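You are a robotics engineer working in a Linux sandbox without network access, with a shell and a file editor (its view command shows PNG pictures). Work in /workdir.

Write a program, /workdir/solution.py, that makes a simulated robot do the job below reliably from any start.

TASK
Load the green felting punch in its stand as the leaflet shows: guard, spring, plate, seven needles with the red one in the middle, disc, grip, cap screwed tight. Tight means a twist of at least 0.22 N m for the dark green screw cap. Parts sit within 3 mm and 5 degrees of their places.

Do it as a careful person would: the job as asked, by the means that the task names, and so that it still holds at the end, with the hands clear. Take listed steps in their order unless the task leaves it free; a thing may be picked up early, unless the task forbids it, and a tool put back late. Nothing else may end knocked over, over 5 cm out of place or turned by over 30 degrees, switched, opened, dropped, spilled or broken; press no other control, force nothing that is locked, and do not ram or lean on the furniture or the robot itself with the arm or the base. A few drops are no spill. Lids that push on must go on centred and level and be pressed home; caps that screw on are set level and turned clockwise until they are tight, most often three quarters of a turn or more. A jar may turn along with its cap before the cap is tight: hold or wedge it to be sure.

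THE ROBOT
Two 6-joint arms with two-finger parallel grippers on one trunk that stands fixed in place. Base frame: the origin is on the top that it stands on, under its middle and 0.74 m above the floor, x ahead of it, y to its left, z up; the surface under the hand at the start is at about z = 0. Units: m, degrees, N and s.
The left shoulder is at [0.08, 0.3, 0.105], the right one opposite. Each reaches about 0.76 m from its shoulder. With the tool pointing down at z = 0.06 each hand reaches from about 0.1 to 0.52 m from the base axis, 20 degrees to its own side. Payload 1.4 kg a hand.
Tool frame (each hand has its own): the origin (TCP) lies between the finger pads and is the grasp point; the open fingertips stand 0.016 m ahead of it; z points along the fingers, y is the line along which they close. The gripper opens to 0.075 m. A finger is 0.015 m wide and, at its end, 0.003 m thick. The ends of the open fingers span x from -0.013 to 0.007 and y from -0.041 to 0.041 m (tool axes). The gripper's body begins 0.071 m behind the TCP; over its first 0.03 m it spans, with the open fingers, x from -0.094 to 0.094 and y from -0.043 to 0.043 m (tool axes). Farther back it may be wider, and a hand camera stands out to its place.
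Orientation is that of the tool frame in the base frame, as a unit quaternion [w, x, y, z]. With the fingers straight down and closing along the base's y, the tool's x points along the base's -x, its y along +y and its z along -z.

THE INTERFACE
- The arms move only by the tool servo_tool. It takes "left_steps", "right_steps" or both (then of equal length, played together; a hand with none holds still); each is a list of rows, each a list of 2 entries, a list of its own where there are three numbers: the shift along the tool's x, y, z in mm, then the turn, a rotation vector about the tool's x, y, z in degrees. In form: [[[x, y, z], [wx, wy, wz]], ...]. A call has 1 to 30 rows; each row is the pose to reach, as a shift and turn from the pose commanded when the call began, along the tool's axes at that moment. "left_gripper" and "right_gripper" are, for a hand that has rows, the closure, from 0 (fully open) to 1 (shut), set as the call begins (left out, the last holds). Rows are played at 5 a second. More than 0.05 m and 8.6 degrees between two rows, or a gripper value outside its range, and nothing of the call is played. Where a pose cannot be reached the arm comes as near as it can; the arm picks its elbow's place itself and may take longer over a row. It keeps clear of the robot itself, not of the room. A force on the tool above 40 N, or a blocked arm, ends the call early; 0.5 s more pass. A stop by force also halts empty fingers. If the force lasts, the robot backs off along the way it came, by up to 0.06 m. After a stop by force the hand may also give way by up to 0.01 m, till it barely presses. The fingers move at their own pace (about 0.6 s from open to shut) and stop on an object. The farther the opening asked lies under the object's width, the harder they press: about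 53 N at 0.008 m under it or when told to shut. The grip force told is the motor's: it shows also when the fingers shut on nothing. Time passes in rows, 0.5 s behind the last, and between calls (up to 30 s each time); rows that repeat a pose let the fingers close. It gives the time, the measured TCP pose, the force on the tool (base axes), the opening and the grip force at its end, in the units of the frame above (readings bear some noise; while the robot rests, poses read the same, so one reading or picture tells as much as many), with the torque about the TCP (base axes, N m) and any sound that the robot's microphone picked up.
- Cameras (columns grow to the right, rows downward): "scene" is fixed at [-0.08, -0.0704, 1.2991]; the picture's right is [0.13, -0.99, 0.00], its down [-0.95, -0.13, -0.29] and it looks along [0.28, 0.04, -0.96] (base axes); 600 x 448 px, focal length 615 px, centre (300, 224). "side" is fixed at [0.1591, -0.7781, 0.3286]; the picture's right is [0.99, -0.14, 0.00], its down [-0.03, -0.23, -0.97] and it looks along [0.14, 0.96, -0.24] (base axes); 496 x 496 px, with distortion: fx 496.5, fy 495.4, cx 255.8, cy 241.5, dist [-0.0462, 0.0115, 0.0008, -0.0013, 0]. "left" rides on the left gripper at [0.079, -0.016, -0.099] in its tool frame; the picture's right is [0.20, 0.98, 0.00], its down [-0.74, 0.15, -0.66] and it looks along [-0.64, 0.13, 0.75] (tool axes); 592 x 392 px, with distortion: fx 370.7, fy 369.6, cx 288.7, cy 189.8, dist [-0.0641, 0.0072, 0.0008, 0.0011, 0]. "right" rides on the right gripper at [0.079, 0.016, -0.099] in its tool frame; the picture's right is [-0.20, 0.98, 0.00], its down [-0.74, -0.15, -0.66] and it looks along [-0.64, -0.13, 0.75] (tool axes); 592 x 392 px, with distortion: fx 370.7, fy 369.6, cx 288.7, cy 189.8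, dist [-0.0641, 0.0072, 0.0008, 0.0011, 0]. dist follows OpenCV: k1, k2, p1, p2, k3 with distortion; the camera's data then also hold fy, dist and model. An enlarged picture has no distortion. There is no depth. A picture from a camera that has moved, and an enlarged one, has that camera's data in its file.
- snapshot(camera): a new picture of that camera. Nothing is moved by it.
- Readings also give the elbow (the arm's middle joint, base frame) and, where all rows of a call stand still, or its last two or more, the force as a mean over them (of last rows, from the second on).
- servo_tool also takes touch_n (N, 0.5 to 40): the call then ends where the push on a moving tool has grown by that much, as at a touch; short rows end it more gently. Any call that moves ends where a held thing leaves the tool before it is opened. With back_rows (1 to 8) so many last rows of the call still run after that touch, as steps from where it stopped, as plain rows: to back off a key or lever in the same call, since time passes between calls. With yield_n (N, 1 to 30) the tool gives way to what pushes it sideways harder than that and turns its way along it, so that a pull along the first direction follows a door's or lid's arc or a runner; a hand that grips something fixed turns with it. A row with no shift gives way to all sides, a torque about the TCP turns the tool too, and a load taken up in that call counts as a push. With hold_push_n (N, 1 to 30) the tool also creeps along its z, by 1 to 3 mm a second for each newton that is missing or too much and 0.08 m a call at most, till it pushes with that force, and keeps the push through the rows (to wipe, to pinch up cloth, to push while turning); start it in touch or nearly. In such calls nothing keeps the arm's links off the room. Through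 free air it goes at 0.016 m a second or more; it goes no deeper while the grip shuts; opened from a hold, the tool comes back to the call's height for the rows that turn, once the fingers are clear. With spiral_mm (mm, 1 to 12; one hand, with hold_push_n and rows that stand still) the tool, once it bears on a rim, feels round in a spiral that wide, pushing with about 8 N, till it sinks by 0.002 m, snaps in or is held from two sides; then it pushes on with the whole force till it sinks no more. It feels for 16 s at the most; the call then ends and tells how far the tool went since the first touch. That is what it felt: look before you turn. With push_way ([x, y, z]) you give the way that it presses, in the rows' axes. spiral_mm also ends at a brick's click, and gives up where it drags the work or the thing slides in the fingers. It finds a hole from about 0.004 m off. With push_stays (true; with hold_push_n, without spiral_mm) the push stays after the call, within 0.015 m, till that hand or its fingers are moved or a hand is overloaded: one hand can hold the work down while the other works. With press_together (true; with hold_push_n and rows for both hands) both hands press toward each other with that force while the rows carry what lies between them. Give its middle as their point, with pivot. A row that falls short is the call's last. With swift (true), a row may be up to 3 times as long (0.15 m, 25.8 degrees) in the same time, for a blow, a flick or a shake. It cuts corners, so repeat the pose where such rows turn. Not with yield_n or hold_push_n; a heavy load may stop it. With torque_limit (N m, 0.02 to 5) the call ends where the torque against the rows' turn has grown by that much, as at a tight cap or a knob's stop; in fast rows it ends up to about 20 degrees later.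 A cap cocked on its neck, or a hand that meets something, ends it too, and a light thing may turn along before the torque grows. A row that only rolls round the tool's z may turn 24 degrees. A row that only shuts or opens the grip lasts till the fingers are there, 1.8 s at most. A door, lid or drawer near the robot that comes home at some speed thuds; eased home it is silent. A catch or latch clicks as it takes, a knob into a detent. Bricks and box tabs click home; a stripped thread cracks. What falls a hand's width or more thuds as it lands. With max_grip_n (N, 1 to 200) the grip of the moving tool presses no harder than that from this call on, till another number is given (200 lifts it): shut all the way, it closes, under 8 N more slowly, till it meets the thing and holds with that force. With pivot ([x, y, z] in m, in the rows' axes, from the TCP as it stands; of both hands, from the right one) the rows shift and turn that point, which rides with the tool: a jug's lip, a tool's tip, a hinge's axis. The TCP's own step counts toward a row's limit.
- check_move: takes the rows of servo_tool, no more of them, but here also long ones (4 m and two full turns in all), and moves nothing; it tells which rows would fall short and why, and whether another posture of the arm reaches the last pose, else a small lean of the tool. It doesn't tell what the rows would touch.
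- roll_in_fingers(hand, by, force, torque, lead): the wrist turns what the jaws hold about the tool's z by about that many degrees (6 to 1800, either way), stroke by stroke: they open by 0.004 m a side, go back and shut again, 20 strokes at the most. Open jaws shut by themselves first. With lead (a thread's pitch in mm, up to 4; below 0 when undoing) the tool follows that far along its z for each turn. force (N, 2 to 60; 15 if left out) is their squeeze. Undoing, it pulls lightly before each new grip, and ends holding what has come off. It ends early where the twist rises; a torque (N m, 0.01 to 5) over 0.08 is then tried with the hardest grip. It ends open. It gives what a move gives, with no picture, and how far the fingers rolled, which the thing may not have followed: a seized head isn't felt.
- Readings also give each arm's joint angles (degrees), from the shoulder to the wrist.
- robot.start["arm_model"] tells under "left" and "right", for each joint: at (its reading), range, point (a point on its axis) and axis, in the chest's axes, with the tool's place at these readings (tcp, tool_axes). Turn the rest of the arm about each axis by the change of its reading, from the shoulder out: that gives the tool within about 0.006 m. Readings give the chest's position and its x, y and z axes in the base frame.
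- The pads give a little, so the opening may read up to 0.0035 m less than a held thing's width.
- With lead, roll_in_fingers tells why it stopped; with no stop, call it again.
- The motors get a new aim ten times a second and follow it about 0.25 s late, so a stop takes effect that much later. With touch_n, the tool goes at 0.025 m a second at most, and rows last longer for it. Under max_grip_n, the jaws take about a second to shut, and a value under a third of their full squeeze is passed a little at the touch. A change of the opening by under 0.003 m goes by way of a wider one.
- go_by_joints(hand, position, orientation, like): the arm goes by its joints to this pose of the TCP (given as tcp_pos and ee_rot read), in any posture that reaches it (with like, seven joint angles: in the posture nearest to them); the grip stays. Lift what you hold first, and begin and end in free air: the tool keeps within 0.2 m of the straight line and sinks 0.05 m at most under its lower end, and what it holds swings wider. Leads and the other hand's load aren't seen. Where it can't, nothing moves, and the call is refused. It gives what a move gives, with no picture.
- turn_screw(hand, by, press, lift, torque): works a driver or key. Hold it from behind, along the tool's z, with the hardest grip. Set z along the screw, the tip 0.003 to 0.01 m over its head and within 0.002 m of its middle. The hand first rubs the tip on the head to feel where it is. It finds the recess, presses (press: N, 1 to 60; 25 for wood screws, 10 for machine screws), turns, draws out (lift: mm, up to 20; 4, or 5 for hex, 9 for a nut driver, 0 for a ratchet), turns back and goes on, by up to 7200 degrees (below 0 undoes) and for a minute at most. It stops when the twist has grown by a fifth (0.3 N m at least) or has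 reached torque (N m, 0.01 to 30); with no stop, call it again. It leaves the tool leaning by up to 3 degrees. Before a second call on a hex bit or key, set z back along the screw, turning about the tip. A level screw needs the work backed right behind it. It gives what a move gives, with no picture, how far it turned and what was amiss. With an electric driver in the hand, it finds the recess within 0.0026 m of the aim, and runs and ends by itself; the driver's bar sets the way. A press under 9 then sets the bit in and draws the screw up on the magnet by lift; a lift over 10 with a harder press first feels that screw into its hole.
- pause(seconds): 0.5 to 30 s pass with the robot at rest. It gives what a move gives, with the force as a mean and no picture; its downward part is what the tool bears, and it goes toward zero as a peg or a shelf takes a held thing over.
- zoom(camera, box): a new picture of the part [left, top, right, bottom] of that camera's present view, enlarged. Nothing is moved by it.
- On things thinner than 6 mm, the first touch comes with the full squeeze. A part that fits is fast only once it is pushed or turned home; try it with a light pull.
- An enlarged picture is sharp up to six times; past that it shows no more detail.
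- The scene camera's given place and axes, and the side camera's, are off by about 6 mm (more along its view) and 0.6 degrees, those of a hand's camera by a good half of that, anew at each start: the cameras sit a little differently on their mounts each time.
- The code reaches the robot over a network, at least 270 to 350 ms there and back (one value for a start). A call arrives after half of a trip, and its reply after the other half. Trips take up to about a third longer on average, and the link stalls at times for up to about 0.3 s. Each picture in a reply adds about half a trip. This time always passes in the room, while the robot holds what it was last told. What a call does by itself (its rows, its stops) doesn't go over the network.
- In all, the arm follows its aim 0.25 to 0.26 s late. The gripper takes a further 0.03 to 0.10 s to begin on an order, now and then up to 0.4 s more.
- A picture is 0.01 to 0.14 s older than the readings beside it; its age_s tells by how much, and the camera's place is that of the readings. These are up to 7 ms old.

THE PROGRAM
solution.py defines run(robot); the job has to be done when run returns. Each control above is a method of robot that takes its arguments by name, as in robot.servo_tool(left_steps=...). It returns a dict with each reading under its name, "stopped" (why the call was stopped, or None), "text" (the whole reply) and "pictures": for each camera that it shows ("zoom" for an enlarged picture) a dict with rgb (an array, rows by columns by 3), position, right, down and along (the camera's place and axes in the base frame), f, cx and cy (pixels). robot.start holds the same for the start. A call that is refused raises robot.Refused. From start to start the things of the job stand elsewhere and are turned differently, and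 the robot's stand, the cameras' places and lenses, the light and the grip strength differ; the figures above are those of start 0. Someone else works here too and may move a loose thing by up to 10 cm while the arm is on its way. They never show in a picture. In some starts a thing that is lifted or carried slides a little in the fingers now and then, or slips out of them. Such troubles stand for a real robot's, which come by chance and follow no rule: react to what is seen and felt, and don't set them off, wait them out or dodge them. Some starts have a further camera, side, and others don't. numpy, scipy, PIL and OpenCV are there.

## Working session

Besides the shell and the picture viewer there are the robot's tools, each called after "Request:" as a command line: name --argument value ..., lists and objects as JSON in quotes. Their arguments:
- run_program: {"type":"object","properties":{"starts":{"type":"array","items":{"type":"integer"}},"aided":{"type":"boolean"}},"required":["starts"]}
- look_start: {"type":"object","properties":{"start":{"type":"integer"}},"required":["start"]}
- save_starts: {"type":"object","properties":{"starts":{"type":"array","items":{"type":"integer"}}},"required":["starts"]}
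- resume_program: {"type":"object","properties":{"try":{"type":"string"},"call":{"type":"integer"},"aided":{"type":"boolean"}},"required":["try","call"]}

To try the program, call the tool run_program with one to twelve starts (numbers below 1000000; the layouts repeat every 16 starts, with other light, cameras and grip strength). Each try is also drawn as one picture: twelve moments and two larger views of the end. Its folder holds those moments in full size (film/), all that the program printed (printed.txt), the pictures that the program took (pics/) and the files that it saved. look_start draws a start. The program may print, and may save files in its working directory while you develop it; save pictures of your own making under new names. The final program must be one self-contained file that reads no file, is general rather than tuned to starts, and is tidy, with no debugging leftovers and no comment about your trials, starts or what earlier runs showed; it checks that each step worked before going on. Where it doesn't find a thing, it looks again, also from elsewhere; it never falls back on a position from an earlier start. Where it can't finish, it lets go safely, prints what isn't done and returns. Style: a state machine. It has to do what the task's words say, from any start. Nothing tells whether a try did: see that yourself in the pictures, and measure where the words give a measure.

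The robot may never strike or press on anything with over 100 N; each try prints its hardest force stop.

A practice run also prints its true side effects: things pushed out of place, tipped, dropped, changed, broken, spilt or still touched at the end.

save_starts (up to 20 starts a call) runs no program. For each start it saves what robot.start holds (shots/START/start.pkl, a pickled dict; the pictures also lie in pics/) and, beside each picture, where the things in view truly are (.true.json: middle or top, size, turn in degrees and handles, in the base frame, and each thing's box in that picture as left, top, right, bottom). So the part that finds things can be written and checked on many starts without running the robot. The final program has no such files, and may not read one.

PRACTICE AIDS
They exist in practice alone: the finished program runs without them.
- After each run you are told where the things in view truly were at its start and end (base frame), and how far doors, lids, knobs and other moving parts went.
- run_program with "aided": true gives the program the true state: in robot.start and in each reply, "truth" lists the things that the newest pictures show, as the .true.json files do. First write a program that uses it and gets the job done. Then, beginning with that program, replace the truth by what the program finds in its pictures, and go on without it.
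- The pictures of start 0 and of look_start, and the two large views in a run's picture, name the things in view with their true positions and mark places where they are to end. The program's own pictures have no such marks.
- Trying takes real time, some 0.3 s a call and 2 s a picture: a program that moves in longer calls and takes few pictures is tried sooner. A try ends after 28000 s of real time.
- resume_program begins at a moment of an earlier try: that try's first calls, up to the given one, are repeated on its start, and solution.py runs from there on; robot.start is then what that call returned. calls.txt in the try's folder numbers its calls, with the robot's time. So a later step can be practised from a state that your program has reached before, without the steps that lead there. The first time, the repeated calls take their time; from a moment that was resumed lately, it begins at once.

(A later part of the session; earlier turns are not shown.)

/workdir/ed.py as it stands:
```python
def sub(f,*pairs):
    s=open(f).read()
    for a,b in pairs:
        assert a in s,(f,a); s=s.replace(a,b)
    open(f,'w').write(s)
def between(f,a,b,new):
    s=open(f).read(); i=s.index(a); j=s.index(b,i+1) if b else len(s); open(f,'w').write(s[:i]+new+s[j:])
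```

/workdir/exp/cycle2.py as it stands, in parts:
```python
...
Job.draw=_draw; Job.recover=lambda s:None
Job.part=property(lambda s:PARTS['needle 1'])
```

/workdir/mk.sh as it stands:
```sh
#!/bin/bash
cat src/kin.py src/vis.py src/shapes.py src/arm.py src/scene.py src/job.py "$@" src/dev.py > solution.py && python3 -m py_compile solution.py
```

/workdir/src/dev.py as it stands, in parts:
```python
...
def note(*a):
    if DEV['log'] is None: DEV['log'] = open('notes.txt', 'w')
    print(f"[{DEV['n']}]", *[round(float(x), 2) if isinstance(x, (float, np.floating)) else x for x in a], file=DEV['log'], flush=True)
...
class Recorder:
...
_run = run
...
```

Request:
run_program --starts '[34,44,50,38,102,95,33,35]' --aided true

```text
start 34: the program crashed; ended at 112 s after 77 calls; force stops 0; side effects: none; picture: runs/037_start34/film.png
truly, at the start (base frame, m): clear guard tube middle [0.068, 0.125, 0.018], turned 61.0 degrees; guard spring middle [0.165, 0.087, 0.012], turned -122.0 degrees; white needle plate middle [0.237, 0.305, 0.013], turned 40.0 degrees; yellow topped needle middle [0.347, 0.057, 0.047], turned 9.0 degrees; yellow topped needle middle [0.351, 0.027, 0.047], turned 9.0 degrees; black pressure disc middle [0.172, -0.013, 0.007], turned 178.0 degrees; orange grip ring middle [0.193, -0.204, 0.01], turned -86.0 degrees; dark green screw cap middle [0.374, -0.064, 0.022], turned 128.0 degrees; folded teal t-shirt middle [0.293, -0.424, 0.03], turned -89.0 degrees; folded teal t-shirt middle [0.299, -0.419, 0.01], turned -91.0 degrees; beech needle rack middle [0.336, 0.116, 0.023], turned -81.0 degrees; mended teal t-shirt middle [0.549, -0.417, 0.033], its own corners (two of the hem, then the upper outer ends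) [[0.451, -0.443, 0.002], [0.542, -0.455, 0.002], [0.622, -0.484, 0.003], [0.508, -0.348, 0.003]], the middle of its top edge [0.651, -0.383, 0.009], 22% lying open; green punch barrel middle [0.265, -0.08, 0.07], turned -90.0 degrees; punch leaflet middle [0.547, 0.057, 0.133], turned -83.0 degrees
truly, at the end (base frame, m): clear guard tube middle [0.068, 0.125, 0.018], turned 61.0 degrees; guard spring middle [0.165, 0.087, 0.012], turned -122.0 degrees; white needle plate middle [0.237, 0.305, 0.013], turned 40.0 degrees; red topped needle middle [0.342, 0.087, 0.047], turned 9.0 degrees; yellow topped needle middle [0.347, 0.057, 0.047], turned 9.0 degrees; yellow topped needle middle [0.351, 0.027, 0.047], turned 9.0 degrees; yellow topped needle middle [0.324, 0.205, 0.047], turned 9.0 degrees; yellow topped needle middle [0.329, 0.176, 0.047], turned 9.0 degrees; yellow topped needle middle [0.333, 0.146, 0.047], turned 9.0 degrees; yellow topped needle middle [0.338, 0.116, 0.047], turned 9.0 degrees; black pressure disc middle [0.172, -0.013, 0.007], turned 178.0 degrees; orange grip ring middle [0.193, -0.204, 0.01], turned -86.0 degrees; dark green screw cap middle [0.374, -0.064, 0.022], turned 128.0 degrees; beech needle rack middle [0.336, 0.116, 0.023], turned -81.0 degrees; green punch barrel middle [0.265, -0.08, 0.07], turned -90.0 degrees; folded teal t-shirt middle [0.293, -0.424, 0.03], turned -89.0 degrees
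Traceback (most recent call last):
  File "solution.py", line 2084, in run
    try: _run(Recorder(robot))
         ~~~~^^^^^^^^^^^^^^^^^
  File "solution.py", line 2015, in run
    job.state = getattr(job, job.state)()
                ~~~~~~~~~~~~~~~~~~~~~~~^^
  File "solution.py", line 2097, in _draw
    way = self.approach(part, apply(rack,slot+UP*79), NEEDLE_LIFT, self.blocks("rack"), bearing(rack[:2, 0])); arm = self.arm
  File "solution.py", line 1461, in approach
    arm, way = self.plan_grasp(part, top, lift, blocks, across, vetted)
               ~~~~~~~~~~~~~~~^^^^^^^^^^^^^^^^^^^^^^^^^^^^^^^^^^^^^^^^^
  File "solution.py", line 1445, in plan_grasp
    room = self.plan_place(arm, part, inv(T) @ upright(top - UP * part.shape.high))[0] - 3
           ~~~~~~~~~~~~~~~^^^^^^^^^^^^^^^^^^^^^^^^^^^^^^^^^^^^^^^^^^^^^^^^^^^^^^^^^
  File "solution.py", line 1407, in plan_place
    postures = [arm.solve(barrel @ upright(self.aside(part) + UP * height, turn) @ inv(held))
                                           ~~~~~~~~~~^^^^^^
  File "solution.py", line 1677, in aside
    return apply(self.fitted["plate"], HOLES[part.hole]) * [1, 1, 0] if part.hole else np.zeros(3)
                 ~~~~~~~~~~~^^^^^^^^^
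KeyError: 'plate'

start 44: the program crashed; ended at 113 s after 77 calls; force stops 0; side effects: none; picture: runs/037_start44/film.png
truly, at the start (base frame, m): clear guard tube middle [0.133, 0.03, 0.018], turned -136.0 degrees; guard spring middle [0.218, 0.035, 0.012], turned -109.0 degrees; white needle plate middle [0.222, 0.232, 0.013], turned 106.0 degrees; red topped needle middle [0.329, 0.117, 0.047], turned -1.0 degrees; yellow topped needle middle [0.331, 0.237, 0.047], turned -1.0 degrees; yellow topped needle middle [0.331, 0.207, 0.047], turned -1.0 degrees; yellow topped needle middle [0.33, 0.177, 0.047], turned -1.0 degrees; yellow topped needle middle [0.329, 0.147, 0.047], turned -1.0 degrees; black pressure disc middle [0.262, -0.237, 0.007], turned 169.0 degrees; orange grip ring middle [0.135, -0.069, 0.01], turned -108.0 degrees; dark green screw cap middle [0.179, -0.156, 0.022], turned -77.0 degrees; beech needle rack middle [0.327, 0.147, 0.023], turned -91.0 degrees; folded teal t-shirt middle [0.293, -0.424, 0.03], turned -89.0 degrees; folded teal t-shirt middle [0.299, -0.419, 0.01], turned -91.0 degrees; mended teal t-shirt middle [0.549, -0.417, 0.033], its own corners (two of the hem, then the upper outer ends) [[0.451, -0.443, 0.002], [0.542, -0.455, 0.002], [0.622, -0.484, 0.003], [0.508, -0.348, 0.003]], the middle of its top edge [0.651, -0.383, 0.009], 22% lying open; green punch barrel middle [0.265, -0.08, 0.07], turned -90.0 degrees
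truly, at the end (base frame, m): clear guard tube middle [0.133, 0.03, 0.018], turned -136.0 degrees; guard spring middle [0.218, 0.035, 0.012], turned -109.0 degrees; white needle plate middle [0.222, 0.232, 0.013], turned 106.0 degrees; red topped needle middle [0.329, 0.117, 0.047], turned -1.0 degrees; yellow topped needle middle [0.328, 0.087, 0.047], turned -1.0 degrees; yellow topped needle middle [0.327, 0.057, 0.047], turned -1.0 degrees; yellow topped needle middle [0.331, 0.237, 0.047], turned -1.0 degrees; yellow topped needle middle [0.331, 0.207, 0.047], turned -1.0 degrees; yellow topped needle middle [0.33, 0.177, 0.047], turned -1.0 degrees; yellow topped needle middle [0.329, 0.147, 0.047], turned -1.0 degrees; black pressure disc middle [0.262, -0.237, 0.007], turned 169.0 degrees; orange grip ring middle [0.135, -0.069, 0.01], turned -108.0 degrees; dark green screw cap middle [0.179, -0.156, 0.022], turned -77.0 degrees; beech needle rack middle [0.327, 0.147, 0.023], turned -91.0 degrees; folded teal t-shirt middle [0.293, -0.424, 0.03], turned -89.0 degrees; folded teal t-shirt middle [0.299, -0.419, 0.01], turned -91.0 degrees
Traceback (most recent call last):
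  File "solution.py", line 2084, in run
    try: _run(Recorder(robot))
         ~~~~^^^^^^^^^^^^^^^^^
  File "solution.py", line 2015, in run
    job.state = getattr(job, job.state)()
                ~~~~~~~~~~~~~~~~~~~~~~~^^
  File "solution.py", line 2097, in _draw
    way = self.approach(part, apply(rack,slot+UP*79), NEEDLE_LIFT, self.blocks("rack"), bearing(rack[:2, 0])); arm = self.arm
  File "solution.py", line 1461, in approach
    arm, way = self.plan_grasp(part, top, lift, blocks, across, vetted)
               ~~~~~~~~~~~~~~~^^^^^^^^^^^^^^^^^^^^^^^^^^^^^^^^^^^^^^^^^
  File "solution.py", line 1445, in plan_grasp
    room = self.plan_place(arm, part, inv(T) @ upright(top - UP * part.shape.high))[0] - 3
           ~~~~~~~~~~~~~~~^^^^^^^^^^^^^^^^^^^^^^^^^^^^^^^^^^^^^^^^^^^^^^^^^^^^^^^^^
  File "solution.py", line 1407, in plan_place
    postures = [arm.solve(barrel @ upright(self.aside(part) + UP * height, turn) @ inv(held))
                                           ~~~~~~~~~~^^^^^^
  File "solution.py", line 1677, in aside
    return apply(self.fitted["plate"], HOLES[part.hole]) * [1, 1, 0] if part.hole else np.zeros(3)
                 ~~~~~~~~~~~^^^^^^^^^
KeyError: 'plate'

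start 50: the program crashed; ended at 109 s after 77 calls; force stops 0; side effects: none; picture: runs/037_start50/film.png
truly, at the start (base frame, m): clear guard tube middle [0.068, 0.125, 0.018], turned 61.0 degrees; guard spring middle [0.165, 0.087, 0.012], turned -122.0 degrees; white needle plate middle [0.237, 0.305, 0.013], turned 40.0 degrees; yellow topped needle middle [0.347, 0.057, 0.047], turned 9.0 degrees; black pressure disc middle [0.172, -0.013, 0.007], turned 178.0 degrees; orange grip ring middle [0.193, -0.204, 0.01], turned -86.0 degrees; dark green screw cap middle [0.374, -0.064, 0.022], turned 128.0 degrees; folded teal t-shirt middle [0.293, -0.424, 0.03], turned -89.0 degrees; folded teal t-shirt middle [0.299, -0.419, 0.01], turned -91.0 degrees; beech needle rack middle [0.336, 0.116, 0.023], turned -81.0 degrees; mended teal t-shirt middle [0.549, -0.417, 0.033], its own corners (two of the hem, then the upper outer ends) [[0.451, -0.443, 0.002], [0.542, -0.455, 0.002], [0.622, -0.484, 0.003], [0.508, -0.348, 0.003]], the middle of its top edge [0.651, -0.383, 0.009], 22% lying open; green punch barrel middle [0.265, -0.08, 0.07], turned -90.0 degrees; punch leaflet middle [0.547, 0.057, 0.133], turned -83.0 degrees
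truly, at the end (base frame, m): clear guard tube middle [0.068, 0.125, 0.018], turned 61.0 degrees; guard spring middle [0.165, 0.087, 0.012], turned -122.0 degrees; white needle plate middle [0.237, 0.305, 0.013], turned 40.0 degrees; red topped needle middle [0.342, 0.087, 0.047], turned 9.0 degrees; yellow topped needle middle [0.347, 0.057, 0.047], turned 9.0 degrees; yellow topped needle middle [0.351, 0.027, 0.047], turned 9.0 degrees; yellow topped needle middle [0.324, 0.205, 0.047], turned 9.0 degrees; yellow topped needle middle [0.329, 0.176, 0.047], turned 9.0 degrees; yellow topped needle middle [0.333, 0.146, 0.047], turned 9.0 degrees; yellow topped needle middle [0.338, 0.116, 0.047], turned 9.0 degrees; black pressure disc middle [0.172, -0.013, 0.007], turned 178.0 degrees; orange grip ring middle [0.193, -0.204, 0.01], turned -86.0 degrees; dark green screw cap middle [0.374, -0.064, 0.022], turned 128.0 degrees; beech needle rack middle [0.336, 0.116, 0.023], turned -81.0 degrees; green punch barrel middle [0.265, -0.08, 0.07], turned -90.0 degrees; folded teal t-shirt middle [0.293, -0.424, 0.03], turned -89.0 degrees
Traceback (most recent call last):
  File "solution.py", line 2084, in run
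    try: _run(Recorder(robot))
         ~~~~^^^^^^^^^^^^^^^^^
  File "solution.py", line 2015, in run
    job.state = getattr(job, job.state)()
                ~~~~~~~~~~~~~~~~~~~~~~~^^
  File "solution.py", line 2097, in _draw
    way = self.approach(part, apply(rack,slot+UP*79), NEEDLE_LIFT, self.blocks("rack"), bearing(rack[:2, 0])); arm = self.arm
  File "solution.py", line 1461, in approach
    arm, way = self.plan_grasp(part, top, lift, blocks, across, vetted)
               ~~~~~~~~~~~~~~~^^^^^^^^^^^^^^^^^^^^^^^^^^^^^^^^^^^^^^^^^
  File "solution.py", line 1445, in plan_grasp
    room = self.plan_place(arm, part, inv(T) @ upright(top - UP * part.shape.high))[0] - 3
           ~~~~~~~~~~~~~~~^^^^^^^^^^^^^^^^^^^^^^^^^^^^^^^^^^^^^^^^^^^^^^^^^^^^^^^^^
  File "solution.py", line 1407, in plan_place
    postures = [arm.solve(barrel @ upright(self.aside(part) + UP * height, turn) @ inv(held))
                                           ~~~~~~~~~~^^^^^^
  File "solution.py", line 1677, in aside
    return apply(self.fitted["plate"], HOLES[part.hole]) * [1, 1, 0] if part.hole else np.zeros(3)
                 ~~~~~~~~~~~^^^^^^^^^
KeyError: 'plate'

start 38: the program crashed; ended at 109 s after 77 calls; force stops 0; side effects: none; picture: runs/037_start38/film.png
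truly, at the start (base frame, m): clear guard tube middle [0.163, 0.053, 0.018], turned -57.0 degrees; guard spring middle [0.177, 0.124, 0.012], turned -66.0 degrees; white needle plate middle [0.006, 0.161, 0.013], turned -163.0 degrees; yellow topped needle middle [0.265, 0.282, 0.047], turned -4.0 degrees; yellow topped needle middle [0.263, 0.252, 0.047], turned -4.0 degrees; black pressure disc middle [0.081, -0.066, 0.007], turned -106.0 degrees; orange grip ring middle [0.372, -0.202, 0.01], turned -127.0 degrees; dark green screw cap middle [0.283, -0.058, 0.022], turned 111.0 degrees; mended teal t-shirt middle [0.499, -0.367, 0.033], its own corners (two of the hem, then the upper outer ends) [[0.401, -0.393, 0.002], [0.492, -0.405, 0.002], [0.572, -0.434, 0.003], [0.458, -0.298, 0.003]], the middle of its top edge [0.601, -0.333, 0.009], 22% lying open; beech needle rack middle [0.257, 0.192, 0.023], turned -94.0 degrees; folded teal t-shirt middle [0.243, -0.374, 0.03], turned -89.0 degrees; folded teal t-shirt middle [0.249, -0.369, 0.01], turned -91.0 degrees; punch leaflet middle [0.433, 0.08, 0.133], turned -90.0 degrees; green punch barrel middle [0.215, -0.03, 0.07], turned -90.0 degrees
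truly, at the end (base frame, m): clear guard tube middle [0.163, 0.053, 0.018], turned -57.0 degrees; guard spring middle [0.177, 0.124, 0.012], turned -66.0 degrees; white needle plate middle [0.006, 0.161, 0.013], turned -163.0 degrees; red topped needle middle [0.257, 0.162, 0.047], turned -4.0 degrees; yellow topped needle middle [0.254, 0.132, 0.047], turned -4.0 degrees; yellow topped needle middle [0.252, 0.102, 0.047], turned -4.0 degrees; yellow topped needle middle [0.265, 0.282, 0.047], turned -4.0 degrees; yellow topped needle middle [0.263, 0.252, 0.047], turned -4.0 degrees; yellow topped needle middle [0.261, 0.222, 0.047], turned -4.0 degrees; yellow topped needle middle [0.259, 0.192, 0.047], turned -4.0 degrees; black pressure disc middle [0.081, -0.066, 0.007], turned -106.0 degrees; orange grip ring middle [0.372, -0.202, 0.01], turned -127.0 degrees; dark green screw cap middle [0.283, -0.058, 0.022], turned 111.0 degrees; beech needle rack middle [0.257, 0.192, 0.023], turned -94.0 degrees; folded teal t-shirt middle [0.243, -0.374, 0.03], turned -89.0 degrees; folded teal t-shirt middle [0.249, -0.369, 0.01], turned -91.0 degrees
Traceback (most recent call last):
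  File "solution.py", line 2084, in run
    try: _run(Recorder(robot))
         ~~~~^^^^^^^^^^^^^^^^^
  File "solution.py", line 2015, in run
    job.state = getattr(job, job.state)()
                ~~~~~~~~~~~~~~~~~~~~~~~^^
  File "solution.py", line 2097, in _draw
    way = self.approach(part, apply(rack,slot+UP*79), NEEDLE_LIFT, self.blocks("rack"), bearing(rack[:2, 0])); arm = self.arm
  File "solution.py", line 1461, in approach
    arm, way = self.plan_grasp(part, top, lift, blocks, across, vetted)
               ~~~~~~~~~~~~~~~^^^^^^^^^^^^^^^^^^^^^^^^^^^^^^^^^^^^^^^^^
  File "solution.py", line 1445, in plan_grasp
    room = self.plan_place(arm, part, inv(T) @ upright(top - UP * part.shape.high))[0] - 3
           ~~~~~~~~~~~~~~~^^^^^^^^^^^^^^^^^^^^^^^^^^^^^^^^^^^^^^^^^^^^^^^^^^^^^^^^^
  File "solution.py", line 1407, in plan_place
    postures = [arm.solve(barrel @ upright(self.aside(part) + UP * height, turn) @ inv(held))
                                           ~~~~~~~~~~^^^^^^
  File "solution.py", line 1677, in aside
    return apply(self.fitted["plate"], HOLES[part.hole]) * [1, 1, 0] if part.hole else np.zeros(3)
                 ~~~~~~~~~~~^^^^^^^^^
KeyError: 'plate'

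start 102: the program crashed; ended at 109 s after 77 calls; force stops 0; side effects: none; picture: runs/037_start102/film.png
truly, at the start (base frame, m): clear guard tube middle [0.163, 0.053, 0.018], turned -57.0 degrees; guard spring middle [0.177, 0.124, 0.012], turned -66.0 degrees; white needle plate middle [0.006, 0.161, 0.013], turned -163.0 degrees; yellow topped needle middle [0.265, 0.282, 0.047], turned -4.0 degrees; yellow topped needle middle [0.263, 0.252, 0.047], turned -4.0 degrees; black pressure disc middle [0.081, -0.066, 0.007], turned -106.0 degrees; orange grip ring middle [0.372, -0.202, 0.01], turned -127.0 degrees; dark green screw cap middle [0.283, -0.058, 0.022], turned 111.0 degrees; mended teal t-shirt middle [0.499, -0.367, 0.033], its own corners (two of the hem, then the upper outer ends) [[0.401, -0.393, 0.002], [0.492, -0.405, 0.002], [0.572, -0.434, 0.003], [0.458, -0.298, 0.003]], the middle of its top edge [0.601, -0.333, 0.009], 22% lying open; beech needle rack middle [0.257, 0.192, 0.023], turned -94.0 degrees; folded teal t-shirt middle [0.243, -0.374, 0.03], turned -89.0 degrees; folded teal t-shirt middle [0.249, -0.369, 0.01], turned -91.0 degrees; punch leaflet middle [0.433, 0.08, 0.133], turned -90.0 degrees; green punch barrel middle [0.215, -0.03, 0.07], turned -90.0 degrees
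truly, at the end (base frame, m): clear guard tube middle [0.163, 0.053, 0.018], turned -57.0 degrees; guard spring middle [0.177, 0.124, 0.012], turned -66.0 degrees; white needle plate middle [0.006, 0.161, 0.013], turned -163.0 degrees; red topped needle middle [0.257, 0.162, 0.047], turned -4.0 degrees; yellow topped needle middle [0.254, 0.132, 0.047], turned -4.0 degrees; yellow topped needle middle [0.252, 0.102, 0.047], turned -4.0 degrees; yellow topped needle middle [0.265, 0.282, 0.047], turned -4.0 degrees; yellow topped needle middle [0.263, 0.252, 0.047], turned -4.0 degrees; yellow topped needle middle [0.261, 0.222, 0.047], turned -4.0 degrees; yellow topped needle middle [0.259, 0.192, 0.047], turned -4.0 degrees; black pressure disc middle [0.081, -0.066, 0.007], turned -106.0 degrees; orange grip ring middle [0.372, -0.202, 0.01], turned -127.0 degrees; dark green screw cap middle [0.283, -0.058, 0.022], turned 111.0 degrees; beech needle rack middle [0.257, 0.192, 0.023], turned -94.0 degrees; green punch barrel middle [0.215, -0.03, 0.07], turned -90.0 degrees; folded teal t-shirt middle [0.243, -0.374, 0.03], turned -89.0 degrees
Traceback (most recent call last):
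  File "solution.py", line 2084, in run
    try: _run(Recorder(robot))
         ~~~~^^^^^^^^^^^^^^^^^
  File "solution.py", line 2015, in run
    job.state = getattr(job, job.state)()
                ~~~~~~~~~~~~~~~~~~~~~~~^^
  File "solution.py", line 2097, in _draw
    way = self.approach(part, apply(rack,slot+UP*79), NEEDLE_LIFT, self.blocks("rack"), bearing(rack[:2, 0])); arm = self.arm
  File "solution.py", line 1461, in approach
    arm, way = self.plan_grasp(part, top, lift, blocks, across, vetted)
               ~~~~~~~~~~~~~~~^^^^^^^^^^^^^^^^^^^^^^^^^^^^^^^^^^^^^^^^^
  File "solution.py", line 1445, in plan_grasp
    room = self.plan_place(arm, part, inv(T) @ upright(top - UP * part.shape.high))[0] - 3
           ~~~~~~~~~~~~~~~^^^^^^^^^^^^^^^^^^^^^^^^^^^^^^^^^^^^^^^^^^^^^^^^^^^^^^^^^
  File "solution.py", line 1407, in plan_place
    postures = [arm.solve(barrel @ upright(self.aside(part) + UP * height, turn) @ inv(held))
                                           ~~~~~~~~~~^^^^^^
  File "solution.py", line 1677, in aside
    return apply(self.fitted["plate"], HOLES[part.hole]) * [1, 1, 0] if part.hole else np.zeros(3)
                 ~~~~~~~~~~~^^^^^^^^^
KeyError: 'plate'

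start 95: the program crashed; ended at 112 s after 77 calls; force stops 0; side effects: none; picture: runs/037_start95/film.png
truly, at the start (base frame, m): clear guard tube middle [0.232, 0.155, 0.018], turned 91.0 degrees; guard spring middle [0.241, 0.059, 0.012], turned -105.0 degrees; white needle plate middle [0.301, 0.255, 0.013], turned 123.0 degrees; red topped needle middle [0.373, 0.06, 0.047], turned 17.0 degrees; yellow topped needle middle [0.381, 0.031, 0.047], turned 17.0 degrees; yellow topped needle middle [0.39, 0.002, 0.047], turned 17.0 degrees; yellow topped needle middle [0.338, 0.175, 0.047], turned 17.0 degrees; yellow topped needle middle [0.347, 0.146, 0.047], turned 17.0 degrees; yellow topped needle middle [0.355, 0.117, 0.047], turned 17.0 degrees; yellow topped needle middle [0.364, 0.089, 0.047], turned 17.0 degrees; black pressure disc middle [0.141, -0.16, 0.007], turned 1.0 degrees; orange grip ring middle [0.376, -0.166, 0.01], turned 60.0 degrees; dark green screw cap middle [0.162, -0.067, 0.022], turned 57.0 degrees; folded teal t-shirt middle [0.293, -0.424, 0.03], turned -89.0 degrees; folded teal t-shirt middle [0.299, -0.419, 0.01], turned -91.0 degrees; mended teal t-shirt middle [0.549, -0.417, 0.033], its own corners (two of the hem, then the upper outer ends) [[0.451, -0.443, 0.002], [0.542, -0.455, 0.002], [0.622, -0.484, 0.003], [0.508, -0.348, 0.003]], the middle of its top edge [0.651, -0.383, 0.009], 22% lying open
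truly, at the end (base frame, m): clear guard tube middle [0.232, 0.155, 0.018], turned 91.0 degrees; guard spring middle [0.241, 0.059, 0.012], turned -105.0 degrees; white needle plate middle [0.301, 0.255, 0.013], turned 123.0 degrees; red topped needle middle [0.373, 0.06, 0.047], turned 17.0 degrees; yellow topped needle middle [0.381, 0.031, 0.047], turned 17.0 degrees; yellow topped needle middle [0.39, 0.002, 0.047], turned 17.0 degrees; yellow topped needle middle [0.338, 0.175, 0.047], turned 17.0 degrees; yellow topped needle middle [0.347, 0.146, 0.047], turned 17.0 degrees; yellow topped needle middle [0.355, 0.117, 0.047], turned 17.0 degrees; yellow topped needle middle [0.364, 0.089, 0.047], turned 17.0 degrees; black pressure disc middle [0.141, -0.16, 0.007], turned 1.0 degrees; orange grip ring middle [0.376, -0.166, 0.01], turned 60.0 degrees; dark green screw cap middle [0.162, -0.067, 0.022], turned 57.0 degrees; beech needle rack middle [0.362, 0.088, 0.023], turned -73.0 degrees; green punch barrel middle [0.265, -0.08, 0.07], turned -90.0 degrees; folded teal t-shirt middle [0.293, -0.424, 0.03], turned -89.0 degrees
Traceback (most recent call last):
  File "solution.py", line 2084, in run
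    try: _run(Recorder(robot))
         ~~~~^^^^^^^^^^^^^^^^^
  File "solution.py", line 2015, in run
    job.state = getattr(job, job.state)()
                ~~~~~~~~~~~~~~~~~~~~~~~^^
  File "solution.py", line 2097, in _draw
    way = self.approach(part, apply(rack,slot+UP*79), NEEDLE_LIFT, self.blocks("rack"), bearing(rack[:2, 0])); arm = self.arm
  File "solution.py", line 1461, in approach
    arm, way = self.plan_grasp(part, top, lift, blocks, across, vetted)
               ~~~~~~~~~~~~~~~^^^^^^^^^^^^^^^^^^^^^^^^^^^^^^^^^^^^^^^^^
  File "solution.py", line 1445, in plan_grasp
    room = self.plan_place(arm, part, inv(T) @ upright(top - UP * part.shape.high))[0] - 3
           ~~~~~~~~~~~~~~~^^^^^^^^^^^^^^^^^^^^^^^^^^^^^^^^^^^^^^^^^^^^^^^^^^^^^^^^^
  File "solution.py", line 1407, in plan_place
    postures = [arm.solve(barrel @ upright(self.aside(part) + UP * height, turn) @ inv(held))
                                           ~~~~~~~~~~^^^^^^
  File "solution.py", line 1677, in aside
    return apply(self.fitted["plate"], HOLES[part.hole]) * [1, 1, 0] if part.hole else np.zeros(3)
                 ~~~~~~~~~~~^^^^^^^^^
KeyError: 'plate'

start 33: the program crashed; ended at 107 s after 77 calls; force stops 0; side effects: none; picture: runs/037_start33/film.png
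truly, at the start (base frame, m): clear guard tube middle [0.138, -0.154, 0.018], turned -65.0 degrees; guard spring middle [0.267, 0.175, 0.012], turned -53.0 degrees; white needle plate middle [0.204, 0.316, 0.013], turned -54.0 degrees; red topped needle middle [0.393, 0.207, 0.047], turned 11.0 degrees; yellow topped needle middle [0.399, 0.178, 0.047], turned 11.0 degrees; yellow topped needle middle [0.371, 0.325, 0.047], turned 11.0 degrees; yellow topped needle middle [0.376, 0.296, 0.047], turned 11.0 degrees; yellow topped needle middle [0.382, 0.266, 0.047], turned 11.0 degrees; yellow topped needle middle [0.388, 0.237, 0.047], turned 11.0 degrees; black pressure disc middle [0.286, -0.114, 0.007], turned -72.0 degrees; orange grip ring middle [0.37, -0.115, 0.01], turned -105.0 degrees; dark green screw cap middle [0.133, 0.028, 0.022], turned 114.0 degrees; beech needle rack middle [0.385, 0.236, 0.023], turned -79.0 degrees; folded teal t-shirt middle [0.293, -0.324, 0.03], turned -89.0 degrees; folded teal t-shirt middle [0.299, -0.319, 0.01], turned -91.0 degrees; mended teal t-shirt middle [0.549, -0.317, 0.033], its own corners (two of the hem, then the upper outer ends) [[0.451, -0.343, 0.002], [0.542, -0.355, 0.002], [0.622, -0.384, 0.003], [0.508, -0.248, 0.003]], the middle of its top edge [0.651, -0.283, 0.009], 22% lying open
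truly, at the end (base frame, m): clear guard tube middle [0.138, -0.154, 0.018], turned -65.0 degrees; guard spring middle [0.267, 0.175, 0.012], turned -53.0 degrees; white needle plate middle [0.204, 0.316, 0.013], turned -54.0 degrees; red topped needle middle [0.393, 0.207, 0.047], turned 11.0 degrees; yellow topped needle middle [0.399, 0.178, 0.047], turned 11.0 degrees; yellow topped needle middle [0.404, 0.148, 0.047], turned 11.0 degrees; yellow topped needle middle [0.371, 0.325, 0.047], turned 11.0 degrees; yellow topped needle middle [0.376, 0.296, 0.047], turned 11.0 degrees; yellow topped needle middle [0.382, 0.266, 0.047], turned 11.0 degrees; yellow topped needle middle [0.388, 0.237, 0.047], turned 11.0 degrees; black pressure disc middle [0.286, -0.114, 0.007], turned -72.0 degrees; orange grip ring middle [0.37, -0.115, 0.01], turned -105.0 degrees; dark green screw cap middle [0.133, 0.028, 0.022], turned 114.0 degrees; beech needle rack middle [0.385, 0.236, 0.023], turned -79.0 degrees; green punch barrel middle [0.265, 0.02, 0.07], turned -90.0 degrees; folded teal t-shirt middle [0.293, -0.324, 0.03], turned -89.0 degrees
Traceback (most recent call last):
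  File "solution.py", line 2084, in run
    try: _run(Recorder(robot))
         ~~~~^^^^^^^^^^^^^^^^^
  File "solution.py", line 2015, in run
    job.state = getattr(job, job.state)()
                ~~~~~~~~~~~~~~~~~~~~~~~^^
  File "solution.py", line 2097, in _draw
    way = self.approach(part, apply(rack,slot+UP*79), NEEDLE_LIFT, self.blocks("rack"), bearing(rack[:2, 0])); arm = self.arm
  File "solution.py", line 1461, in approach
    arm, way = self.plan_grasp(part, top, lift, blocks, across, vetted)
               ~~~~~~~~~~~~~~~^^^^^^^^^^^^^^^^^^^^^^^^^^^^^^^^^^^^^^^^^
  File "solution.py", line 1445, in plan_grasp
    room = self.plan_place(arm, part, inv(T) @ upright(top - UP * part.shape.high))[0] - 3
           ~~~~~~~~~~~~~~~^^^^^^^^^^^^^^^^^^^^^^^^^^^^^^^^^^^^^^^^^^^^^^^^^^^^^^^^^
  File "solution.py", line 1407, in plan_place
    postures = [arm.solve(barrel @ upright(self.aside(part) + UP * height, turn) @ inv(held))
                                           ~~~~~~~~~~^^^^^^
  File "solution.py", line 1677, in aside
    return apply(self.fitted["plate"], HOLES[part.hole]) * [1, 1, 0] if part.hole else np.zeros(3)
                 ~~~~~~~~~~~^^^^^^^^^
KeyError: 'plate'

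start 35: the program crashed; ended at 114 s after 77 calls; force stops 0; side effects: none; picture: runs/037_start35/film.png
truly, at the start (base frame, m): clear guard tube middle [0.194, 0.193, 0.018], turned -83.0 degrees; guard spring middle [0.188, 0.114, 0.012], turned -128.0 degrees; white needle plate middle [0.253, 0.206, 0.013], turned -9.0 degrees; yellow topped needle middle [0.338, 0.22, 0.047], turned -2.0 degrees; yellow topped needle middle [0.337, 0.19, 0.047], turned -2.0 degrees; yellow topped needle middle [0.335, 0.13, 0.047], turned -2.0 degrees; black pressure disc middle [0.259, -0.19, 0.007], turned 130.0 degrees; orange grip ring middle [0.119, -0.12, 0.01], turned -69.0 degrees; dark green screw cap middle [0.197, 0.014, 0.022], turned 94.0 degrees; beech needle rack middle [0.333, 0.13, 0.023], turned -92.0 degrees; punch leaflet middle [0.512, 0.112, 0.133], turned -86.0 degrees; folded teal t-shirt middle [0.293, -0.424, 0.03], turned -89.0 degrees; folded teal t-shirt middle [0.299, -0.419, 0.01], turned -91.0 degrees; mended teal t-shirt middle [0.549, -0.417, 0.033], its own corners (two of the hem, then the upper outer ends) [[0.451, -0.443, 0.002], [0.542, -0.455, 0.002], [0.622, -0.484, 0.003], [0.508, -0.348, 0.003]], the middle of its top edge [0.651, -0.383, 0.009], 22% lying open; green punch barrel middle [0.265, -0.08, 0.07], turned -90.0 degrees
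truly, at the end (base frame, m): clear guard tube middle [0.194, 0.193, 0.018], turned -83.0 degrees; guard spring middle [0.188, 0.114, 0.012], turned -128.0 degrees; white needle plate middle [0.253, 0.206, 0.013], turned -9.0 degrees; red topped needle middle [0.334, 0.1, 0.047], turned -2.0 degrees; yellow topped needle middle [0.334, 0.07, 0.047], turned -2.0 degrees; yellow topped needle middle [0.333, 0.04, 0.047], turned -2.0 degrees; yellow topped needle middle [0.338, 0.22, 0.047], turned -2.0 degrees; yellow topped needle middle [0.337, 0.19, 0.047], turned -2.0 degrees; yellow topped needle middle [0.336, 0.16, 0.047], turned -2.0 degrees; yellow topped needle middle [0.335, 0.13, 0.047], turned -2.0 degrees; black pressure disc middle [0.259, -0.19, 0.007], turned 130.0 degrees; orange grip ring middle [0.119, -0.12, 0.01], turned -69.0 degrees; dark green screw cap middle [0.197, 0.014, 0.022], turned 94.0 degrees; beech needle rack middle [0.333, 0.13, 0.023], turned -92.0 degrees; folded teal t-shirt middle [0.293, -0.424, 0.03], turned -89.0 degrees; green punch barrel middle [0.265, -0.08, 0.07], turned -90.0 degrees
Traceback (most recent call last):
  File "solution.py", line 2084, in run
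    try: _run(Recorder(robot))
         ~~~~^^^^^^^^^^^^^^^^^
  File "solution.py", line 2015, in run
    job.state = getattr(job, job.state)()
                ~~~~~~~~~~~~~~~~~~~~~~~^^
  File "solution.py", line 2097, in _draw
    way = self.approach(part, apply(rack,slot+UP*79), NEEDLE_LIFT, self.blocks("rack"), bearing(rack[:2, 0])); arm = self.arm
  File "solution.py", line 1461, in approach
    arm, way = self.plan_grasp(part, top, lift, blocks, across, vetted)
               ~~~~~~~~~~~~~~~^^^^^^^^^^^^^^^^^^^^^^^^^^^^^^^^^^^^^^^^^
  File "solution.py", line 1445, in plan_grasp
    room = self.plan_place(arm, part, inv(T) @ upright(top - UP * part.shape.high))[0] - 3
           ~~~~~~~~~~~~~~~^^^^^^^^^^^^^^^^^^^^^^^^^^^^^^^^^^^^^^^^^^^^^^^^^^^^^^^^^
  File "solution.py", line 1407, in plan_place
    postures = [arm.solve(barrel @ upright(self.aside(part) + UP * height, turn) @ inv(held))
                                           ~~~~~~~~~~^^^^^^
  File "solution.py", line 1677, in aside
    return apply(self.fitted["plate"], HOLES[part.hole]) * [1, 1, 0] if part.hole else np.zeros(3)
                 ~~~~~~~~~~~^^^^^^^^^
KeyError: 'plate'
```

```bash
cd /workdir; grep -E 'JAM|COUNT|TROU' runs/037*/notes.txt | cut -c1-260; grep -h BLOCK runs/037*/notes.txt | awk 'NR%5==0'
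```

```text
(no output)
```

```bash
cd /workdir && sed -i "s/PARTS\['needle 1'\]/PARTS['red needle']/" exp/cycle2.py && python3 - <<'E'
from ed import *
sub('src/dev.py',("    try: _run(Recorder(robot))\n","    try: _run(Recorder(robot))\n    except Exception:\n        import traceback; note('CRASH', traceback.format_exc()); print('CRASH, see notes.txt')\n"))
E
./mk.sh; (cat exp/cycle2.py; echo "LIMIT=130; CONDS=[(14,25,1,3)]") >> solution.py
```

```text
(no output)
```

Request:
run_program --starts '[44,50,102,95]' --aided true

```text
start 44: the program ran to its end; ended at 1003 s after 546 calls; force stops 0; side effects: none; picture: runs/038_start44/film.png
truly, at the start (base frame, m): clear guard tube middle [0.133, 0.03, 0.018], turned -136.0 degrees; guard spring middle [0.218, 0.035, 0.012], turned -109.0 degrees; white needle plate middle [0.222, 0.232, 0.013], turned 106.0 degrees; red topped needle middle [0.329, 0.117, 0.047], turned -1.0 degrees; yellow topped needle middle [0.331, 0.237, 0.047], turned -1.0 degrees; yellow topped needle middle [0.331, 0.207, 0.047], turned -1.0 degrees; yellow topped needle middle [0.33, 0.177, 0.047], turned -1.0 degrees; yellow topped needle middle [0.329, 0.147, 0.047], turned -1.0 degrees; black pressure disc middle [0.262, -0.237, 0.007], turned 169.0 degrees; orange grip ring middle [0.135, -0.069, 0.01], turned -108.0 degrees; dark green screw cap middle [0.179, -0.156, 0.022], turned -77.0 degrees; beech needle rack middle [0.327, 0.147, 0.023], turned -91.0 degrees; folded teal t-shirt middle [0.293, -0.424, 0.03], turned -89.0 degrees; folded teal t-shirt middle [0.299, -0.419, 0.01], turned -91.0 degrees; mended teal t-shirt middle [0.549, -0.417, 0.033], its own corners (two of the hem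, then the upper outer ends) [[0.451, -0.443, 0.002], [0.542, -0.455, 0.002], [0.622, -0.484, 0.003], [0.508, -0.348, 0.003]], the middle of its top edge [0.651, -0.383, 0.009], 22% lying open; green punch barrel middle [0.265, -0.08, 0.07], turned -90.0 degrees
truly, at the end (base frame, m): clear guard tube middle [0.133, 0.03, 0.018], turned -136.0 degrees; guard spring middle [0.218, 0.035, 0.012], turned -109.0 degrees; white needle plate middle [0.222, 0.232, 0.013], turned 106.0 degrees; red topped needle middle [0.328, 0.117, 0.047], turned -4.0 degrees; yellow topped needle middle [0.327, 0.087, 0.047], turned -1.0 degrees; yellow topped needle middle [0.325, 0.058, 0.048], turned -1.0 degrees; yellow topped needle middle [0.331, 0.237, 0.048], turned -1.0 degrees; yellow topped needle middle [0.331, 0.207, 0.047], turned -2.0 degrees; yellow topped needle middle [0.33, 0.178, 0.047], turned -2.0 degrees; yellow topped needle middle [0.329, 0.148, 0.047], turned -1.0 degrees; black pressure disc middle [0.262, -0.237, 0.007], turned 169.0 degrees; orange grip ring middle [0.135, -0.069, 0.01], turned -108.0 degrees; dark green screw cap middle [0.179, -0.156, 0.022], turned -77.0 degrees; beech needle rack middle [0.327, 0.147, 0.023], turned -92.0 degrees; folded teal t-shirt middle [0.293, -0.424, 0.03], turned -89.0 degrees; green punch barrel middle [0.265, -0.08, 0.07], turned -90.0 degrees
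Not done: guard, spring, plate, red needle, needle 1, needle 2, needle 3, needle 4, needle 5, needle 6, disc, grip, cap, tightening the cap

start 50: the program ran to its end; ended at 968 s after 543 calls; force stops 0; side effects: none; picture: runs/038_start50/film.png
truly, at the start (base frame, m): clear guard tube middle [0.068, 0.125, 0.018], turned 61.0 degrees; guard spring middle [0.165, 0.087, 0.012], turned -122.0 degrees; white needle plate middle [0.237, 0.305, 0.013], turned 40.0 degrees; yellow topped needle middle [0.347, 0.057, 0.047], turned 9.0 degrees; black pressure disc middle [0.172, -0.013, 0.007], turned 178.0 degrees; orange grip ring middle [0.193, -0.204, 0.01], turned -86.0 degrees; dark green screw cap middle [0.374, -0.064, 0.022], turned 128.0 degrees; folded teal t-shirt middle [0.293, -0.424, 0.03], turned -89.0 degrees; folded teal t-shirt middle [0.299, -0.419, 0.01], turned -91.0 degrees; beech needle rack middle [0.336, 0.116, 0.023], turned -81.0 degrees; mended teal t-shirt middle [0.549, -0.417, 0.033], its own corners (two of the hem, then the upper outer ends) [[0.451, -0.443, 0.002], [0.542, -0.455, 0.002], [0.622, -0.484, 0.003], [0.508, -0.348, 0.003]], the middle of its top edge [0.651, -0.383, 0.009], 22% lying open; green punch barrel middle [0.265, -0.08, 0.07], turned -90.0 degrees; punch leaflet middle [0.547, 0.057, 0.133], turned -83.0 degrees
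truly, at the end (base frame, m): clear guard tube middle [0.068, 0.125, 0.018], turned 61.0 degrees; guard spring middle [0.165, 0.087, 0.012], turned -122.0 degrees; white needle plate middle [0.237, 0.305, 0.013], turned 40.0 degrees; red topped needle middle [0.34, 0.088, 0.047], turned -4.0 degrees; yellow topped needle middle [0.344, 0.059, 0.047], turned 9.0 degrees; yellow topped needle middle [0.348, 0.029, 0.048], turned 9.0 degrees; yellow topped needle middle [0.331, 0.149, 0.047], turned 8.0 degrees; yellow topped needle middle [0.336, 0.118, 0.047], turned 8.0 degrees; black pressure disc middle [0.172, -0.013, 0.007], turned 178.0 degrees; orange grip ring middle [0.193, -0.204, 0.01], turned -86.0 degrees; dark green screw cap middle [0.374, -0.064, 0.022], turned 128.0 degrees; beech needle rack middle [0.334, 0.118, 0.023], turned -82.0 degrees; green punch barrel middle [0.265, -0.08, 0.07], turned -90.0 degrees; punch leaflet middle [0.547, 0.057, 0.133], turned -83.0 degrees; folded teal t-shirt middle [0.293, -0.424, 0.03], turned -89.0 degrees; folded teal t-shirt middle [0.299, -0.419, 0.01], turned -91.0 degrees
Not done: guard, spring, plate, red needle, needle 1, needle 2, needle 3, needle 4, needle 5, needle 6, disc, grip, cap, tightening the cap

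start 102: the program ran to its end; ended at 977 s after 554 calls; force stops 0; side effects: none; picture: runs/038_start102/film.png
truly, at the start (base frame, m): clear guard tube middle [0.163, 0.053, 0.018], turned -57.0 degrees; guard spring middle [0.177, 0.124, 0.012], turned -66.0 degrees; white needle plate middle [0.006, 0.161, 0.013], turned -163.0 degrees; yellow topped needle middle [0.265, 0.282, 0.047], turned -4.0 degrees; yellow topped needle middle [0.263, 0.252, 0.047], turned -4.0 degrees; black pressure disc middle [0.081, -0.066, 0.007], turned -106.0 degrees; orange grip ring middle [0.372, -0.202, 0.01], turned -127.0 degrees; dark green screw cap middle [0.283, -0.058, 0.022], turned 111.0 degrees; mended teal t-shirt middle [0.499, -0.367, 0.033], its own corners (two of the hem, then the upper outer ends) [[0.401, -0.393, 0.002], [0.492, -0.405, 0.002], [0.572, -0.434, 0.003], [0.458, -0.298, 0.003]], the middle of its top edge [0.601, -0.333, 0.009], 22% lying open; beech needle rack middle [0.257, 0.192, 0.023], turned -94.0 degrees; folded teal t-shirt middle [0.243, -0.374, 0.03], turned -89.0 degrees; folded teal t-shirt middle [0.249, -0.369, 0.01], turned -91.0 degrees; punch leaflet middle [0.433, 0.08, 0.133], turned -90.0 degrees; green punch barrel middle [0.215, -0.03, 0.07], turned -90.0 degrees
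truly, at the end (base frame, m): clear guard tube middle [0.163, 0.053, 0.018], turned -57.0 degrees; guard spring middle [0.177, 0.124, 0.012], turned -66.0 degrees; white needle plate middle [0.006, 0.161, 0.013], turned -163.0 degrees; red topped needle middle [0.252, 0.164, 0.048], turned -154.0 degrees; yellow topped needle middle [0.251, 0.135, 0.047], turned -6.0 degrees; yellow topped needle middle [0.264, 0.285, 0.048], turned -5.0 degrees; yellow topped needle middle [0.262, 0.256, 0.047], turned -6.0 degrees; yellow topped needle middle [0.259, 0.226, 0.047], turned -6.0 degrees; yellow topped needle middle [0.255, 0.196, 0.048], turned -5.0 degrees; black pressure disc middle [0.081, -0.066, 0.007], turned -106.0 degrees; orange grip ring middle [0.372, -0.202, 0.01], turned -127.0 degrees; dark green screw cap middle [0.283, -0.058, 0.022], turned 111.0 degrees; beech needle rack middle [0.254, 0.196, 0.023], turned -96.0 degrees; punch leaflet middle [0.433, 0.08, 0.133], turned -90.0 degrees; green punch barrel middle [0.215, -0.03, 0.07], turned -90.0 degrees; folded teal t-shirt middle [0.243, -0.374, 0.03], turned -89.0 degrees
Not done: guard, spring, plate, red needle, needle 1, needle 2, needle 3, needle 4, needle 5, needle 6, disc, grip, cap, tightening the cap

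start 95: the program ran to its end; ended at 976 s after 549 calls; force stops 0; side effects: none; picture: runs/038_start95/film.png
truly, at the start (base frame, m): clear guard tube middle [0.232, 0.155, 0.018], turned 91.0 degrees; guard spring middle [0.241, 0.059, 0.012], turned -105.0 degrees; white needle plate middle [0.301, 0.255, 0.013], turned 123.0 degrees; red topped needle middle [0.373, 0.06, 0.047], turned 17.0 degrees; yellow topped needle middle [0.381, 0.031, 0.047], turned 17.0 degrees; yellow topped needle middle [0.39, 0.002, 0.047], turned 17.0 degrees; yellow topped needle middle [0.338, 0.175, 0.047], turned 17.0 degrees; yellow topped needle middle [0.347, 0.146, 0.047], turned 17.0 degrees; yellow topped needle middle [0.355, 0.117, 0.047], turned 17.0 degrees; yellow topped needle middle [0.364, 0.089, 0.047], turned 17.0 degrees; black pressure disc middle [0.141, -0.16, 0.007], turned 1.0 degrees; orange grip ring middle [0.376, -0.166, 0.01], turned 60.0 degrees; dark green screw cap middle [0.162, -0.067, 0.022], turned 57.0 degrees; folded teal t-shirt middle [0.293, -0.424, 0.03], turned -89.0 degrees; folded teal t-shirt middle [0.299, -0.419, 0.01], turned -91.0 degrees; mended teal t-shirt middle [0.549, -0.417, 0.033], its own corners (two of the hem, then the upper outer ends) [[0.451, -0.443, 0.002], [0.542, -0.455, 0.002], [0.622, -0.484, 0.003], [0.508, -0.348, 0.003]], the middle of its top edge [0.651, -0.383, 0.009], 22% lying open
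truly, at the end (base frame, m): clear guard tube middle [0.232, 0.155, 0.018], turned 91.0 degrees; guard spring middle [0.241, 0.059, 0.012], turned -105.0 degrees; white needle plate middle [0.301, 0.255, 0.013], turned 123.0 degrees; red topped needle middle [0.371, 0.061, 0.047], turned 6.0 degrees; yellow topped needle middle [0.379, 0.033, 0.047], turned 16.0 degrees; yellow topped needle middle [0.386, 0.003, 0.048], turned 16.0 degrees; yellow topped needle middle [0.338, 0.176, 0.047], turned 16.0 degrees; yellow topped needle middle [0.346, 0.147, 0.048], turned 16.0 degrees; yellow topped needle middle [0.353, 0.118, 0.048], turned 16.0 degrees; yellow topped needle middle [0.362, 0.089, 0.048], turned 16.0 degrees; black pressure disc middle [0.141, -0.16, 0.007], turned 1.0 degrees; orange grip ring middle [0.376, -0.166, 0.01], turned 60.0 degrees; dark green screw cap middle [0.162, -0.067, 0.022], turned 57.0 degrees; beech needle rack middle [0.36, 0.089, 0.023], turned -74.0 degrees; green punch barrel middle [0.265, -0.08, 0.07], turned -90.0 degrees; punch leaflet middle [0.54, -0.068, 0.133], turned -88.0 degrees
Not done: guard, spring, plate, red needle, needle 1, needle 2, needle 3, needle 4, needle 5, needle 6, disc, grip, cap, tightening the cap
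```

```bash
cd /workdir; grep -E 'JAM|COUNT|TROU|CRASH' runs/038*/notes.txt | cut -c1-260; grep -h BLOCK runs/038*/notes.txt | awk 'NR%6==0'
```

```text
runs/038_start102/notes.txt:[435] BLOCK 2 (14, 25, 1, 3) JAM [254. 195.  24. -96.   1.] [-6.    0.   10.    4.14 -1.16] [0.9 0.9 0.9 0.9 0.9 0.9 0.9 0.9 1.  1. ] [3.6 2.2 3.6 2.2 3.6 3.7 3.7 3.2 3.9 3.9]
runs/038_start102/notes.txt:[437] COUNT Counter({(14, 25, 1, 3): 100})
runs/038_start102/notes.txt:[553] COUNT Counter({(14, 25, 1, 3): 130})
runs/038_start44/notes.txt:[545] COUNT Counter({(14, 25, 1, 3): 130})
runs/038_start50/notes.txt:[542] COUNT Counter({(14, 25, 1, 3): 130})
runs/038_start95/notes.txt:[548] COUNT Counter({(14, 25, 1, 3): 130})
[294] BLOCK 2 (14, 25, 1, 3)  [258. 192.  23. -94.   0.] [-4.    1.   15.    1.09 -0.07] [0.9 0.9 0.9 0.9 0.9 0.9 0.9 1.4 0.9 0.9] [3.7 3.6 2.4 3.6 3.6 3.2 3.2 3.2 2.7 3.6]
[514] BLOCK 3 (14, 25, 1, 3)  [254. 196.  23. -96.   0.] [-6.  1. 15.  2.  0.] [0.9 0.9 0.9 0.9 0.9 0.9 0.9 0.9 0.9 0.9] [3.6 2.  3.6 3.7 3.7 3.7 2.2 3.6 3.6 3.7]
[260] BLOCK 2 (14, 25, 1, 3)  [327. 147.  23. -91.   0.] [-4.    1.   15.    1.52 -0.  ] [1.  1.  1.  1.  1.  1.  0.8 1.  1.  1. ] [2.2 3.7 3.5 3.5 3.7 3.5 3.5 4.  4.  2. ]
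[473] BLOCK 2 (14, 25, 1, 3)  [327. 147.  23. -92.   0.] [-5.    1.   15.    1.05 -0.02] [1.  1.  1.  0.8 1.  1.  0.8 1.  0.8 1. ] [2.  3.7 3.5 3.5 3.5 4.  2.  3.5 2.  3.5]
[222] BLOCK 2 (14, 25, 1, 3)  [336. 116.  23. -81.   0.] [-3.    2.   13.    1.31  0.63] [0.9 0.9 0.9 0.9 0.9 0.9 0.9 0.9 0.9 0.9] [3.9 3.9 3.9 3.9 3.6 3.9 3.6 3.9 3.9 2.1]
[433] BLOCK 2 (14, 25, 1, 3)  [334. 118.  23. -82.   0.] [-4.    1.   14.    0.82 -0.29] [0.9 0.9 0.9 0.9 0.9 0.9 0.9 0.9 0.9 0.6] [3.6 2.1 3.6 2.1 3.6 2.1 3.9 2.1 3.3 3.6]
[188] BLOCK 2 (14, 25, 1, 3)  [362.  89.  23. -73.   0.] [ 6.    2.   16.    1.23 -0.31] [0.8 1.1 1.1 0.8 0.8 0.8 0.8 0.6 0.8 0.8] [2.2 3.9 2.2 2.2 2.2 3.6 3.6 3.4 3.4 3.4]
[403] BLOCK 2 (14, 25, 1, 3)  [361.  90.  23. -74.   0.] [ 7.    2.   15.    0.73 -0.16] [0.8 0.6 0.8 0.6 0.6 0.6 0.6 0.6 0.8 0.6] [3.4 3.4 3.4 3.4 3.4 3.4 3.4 3.4 3.4 3.4]
```

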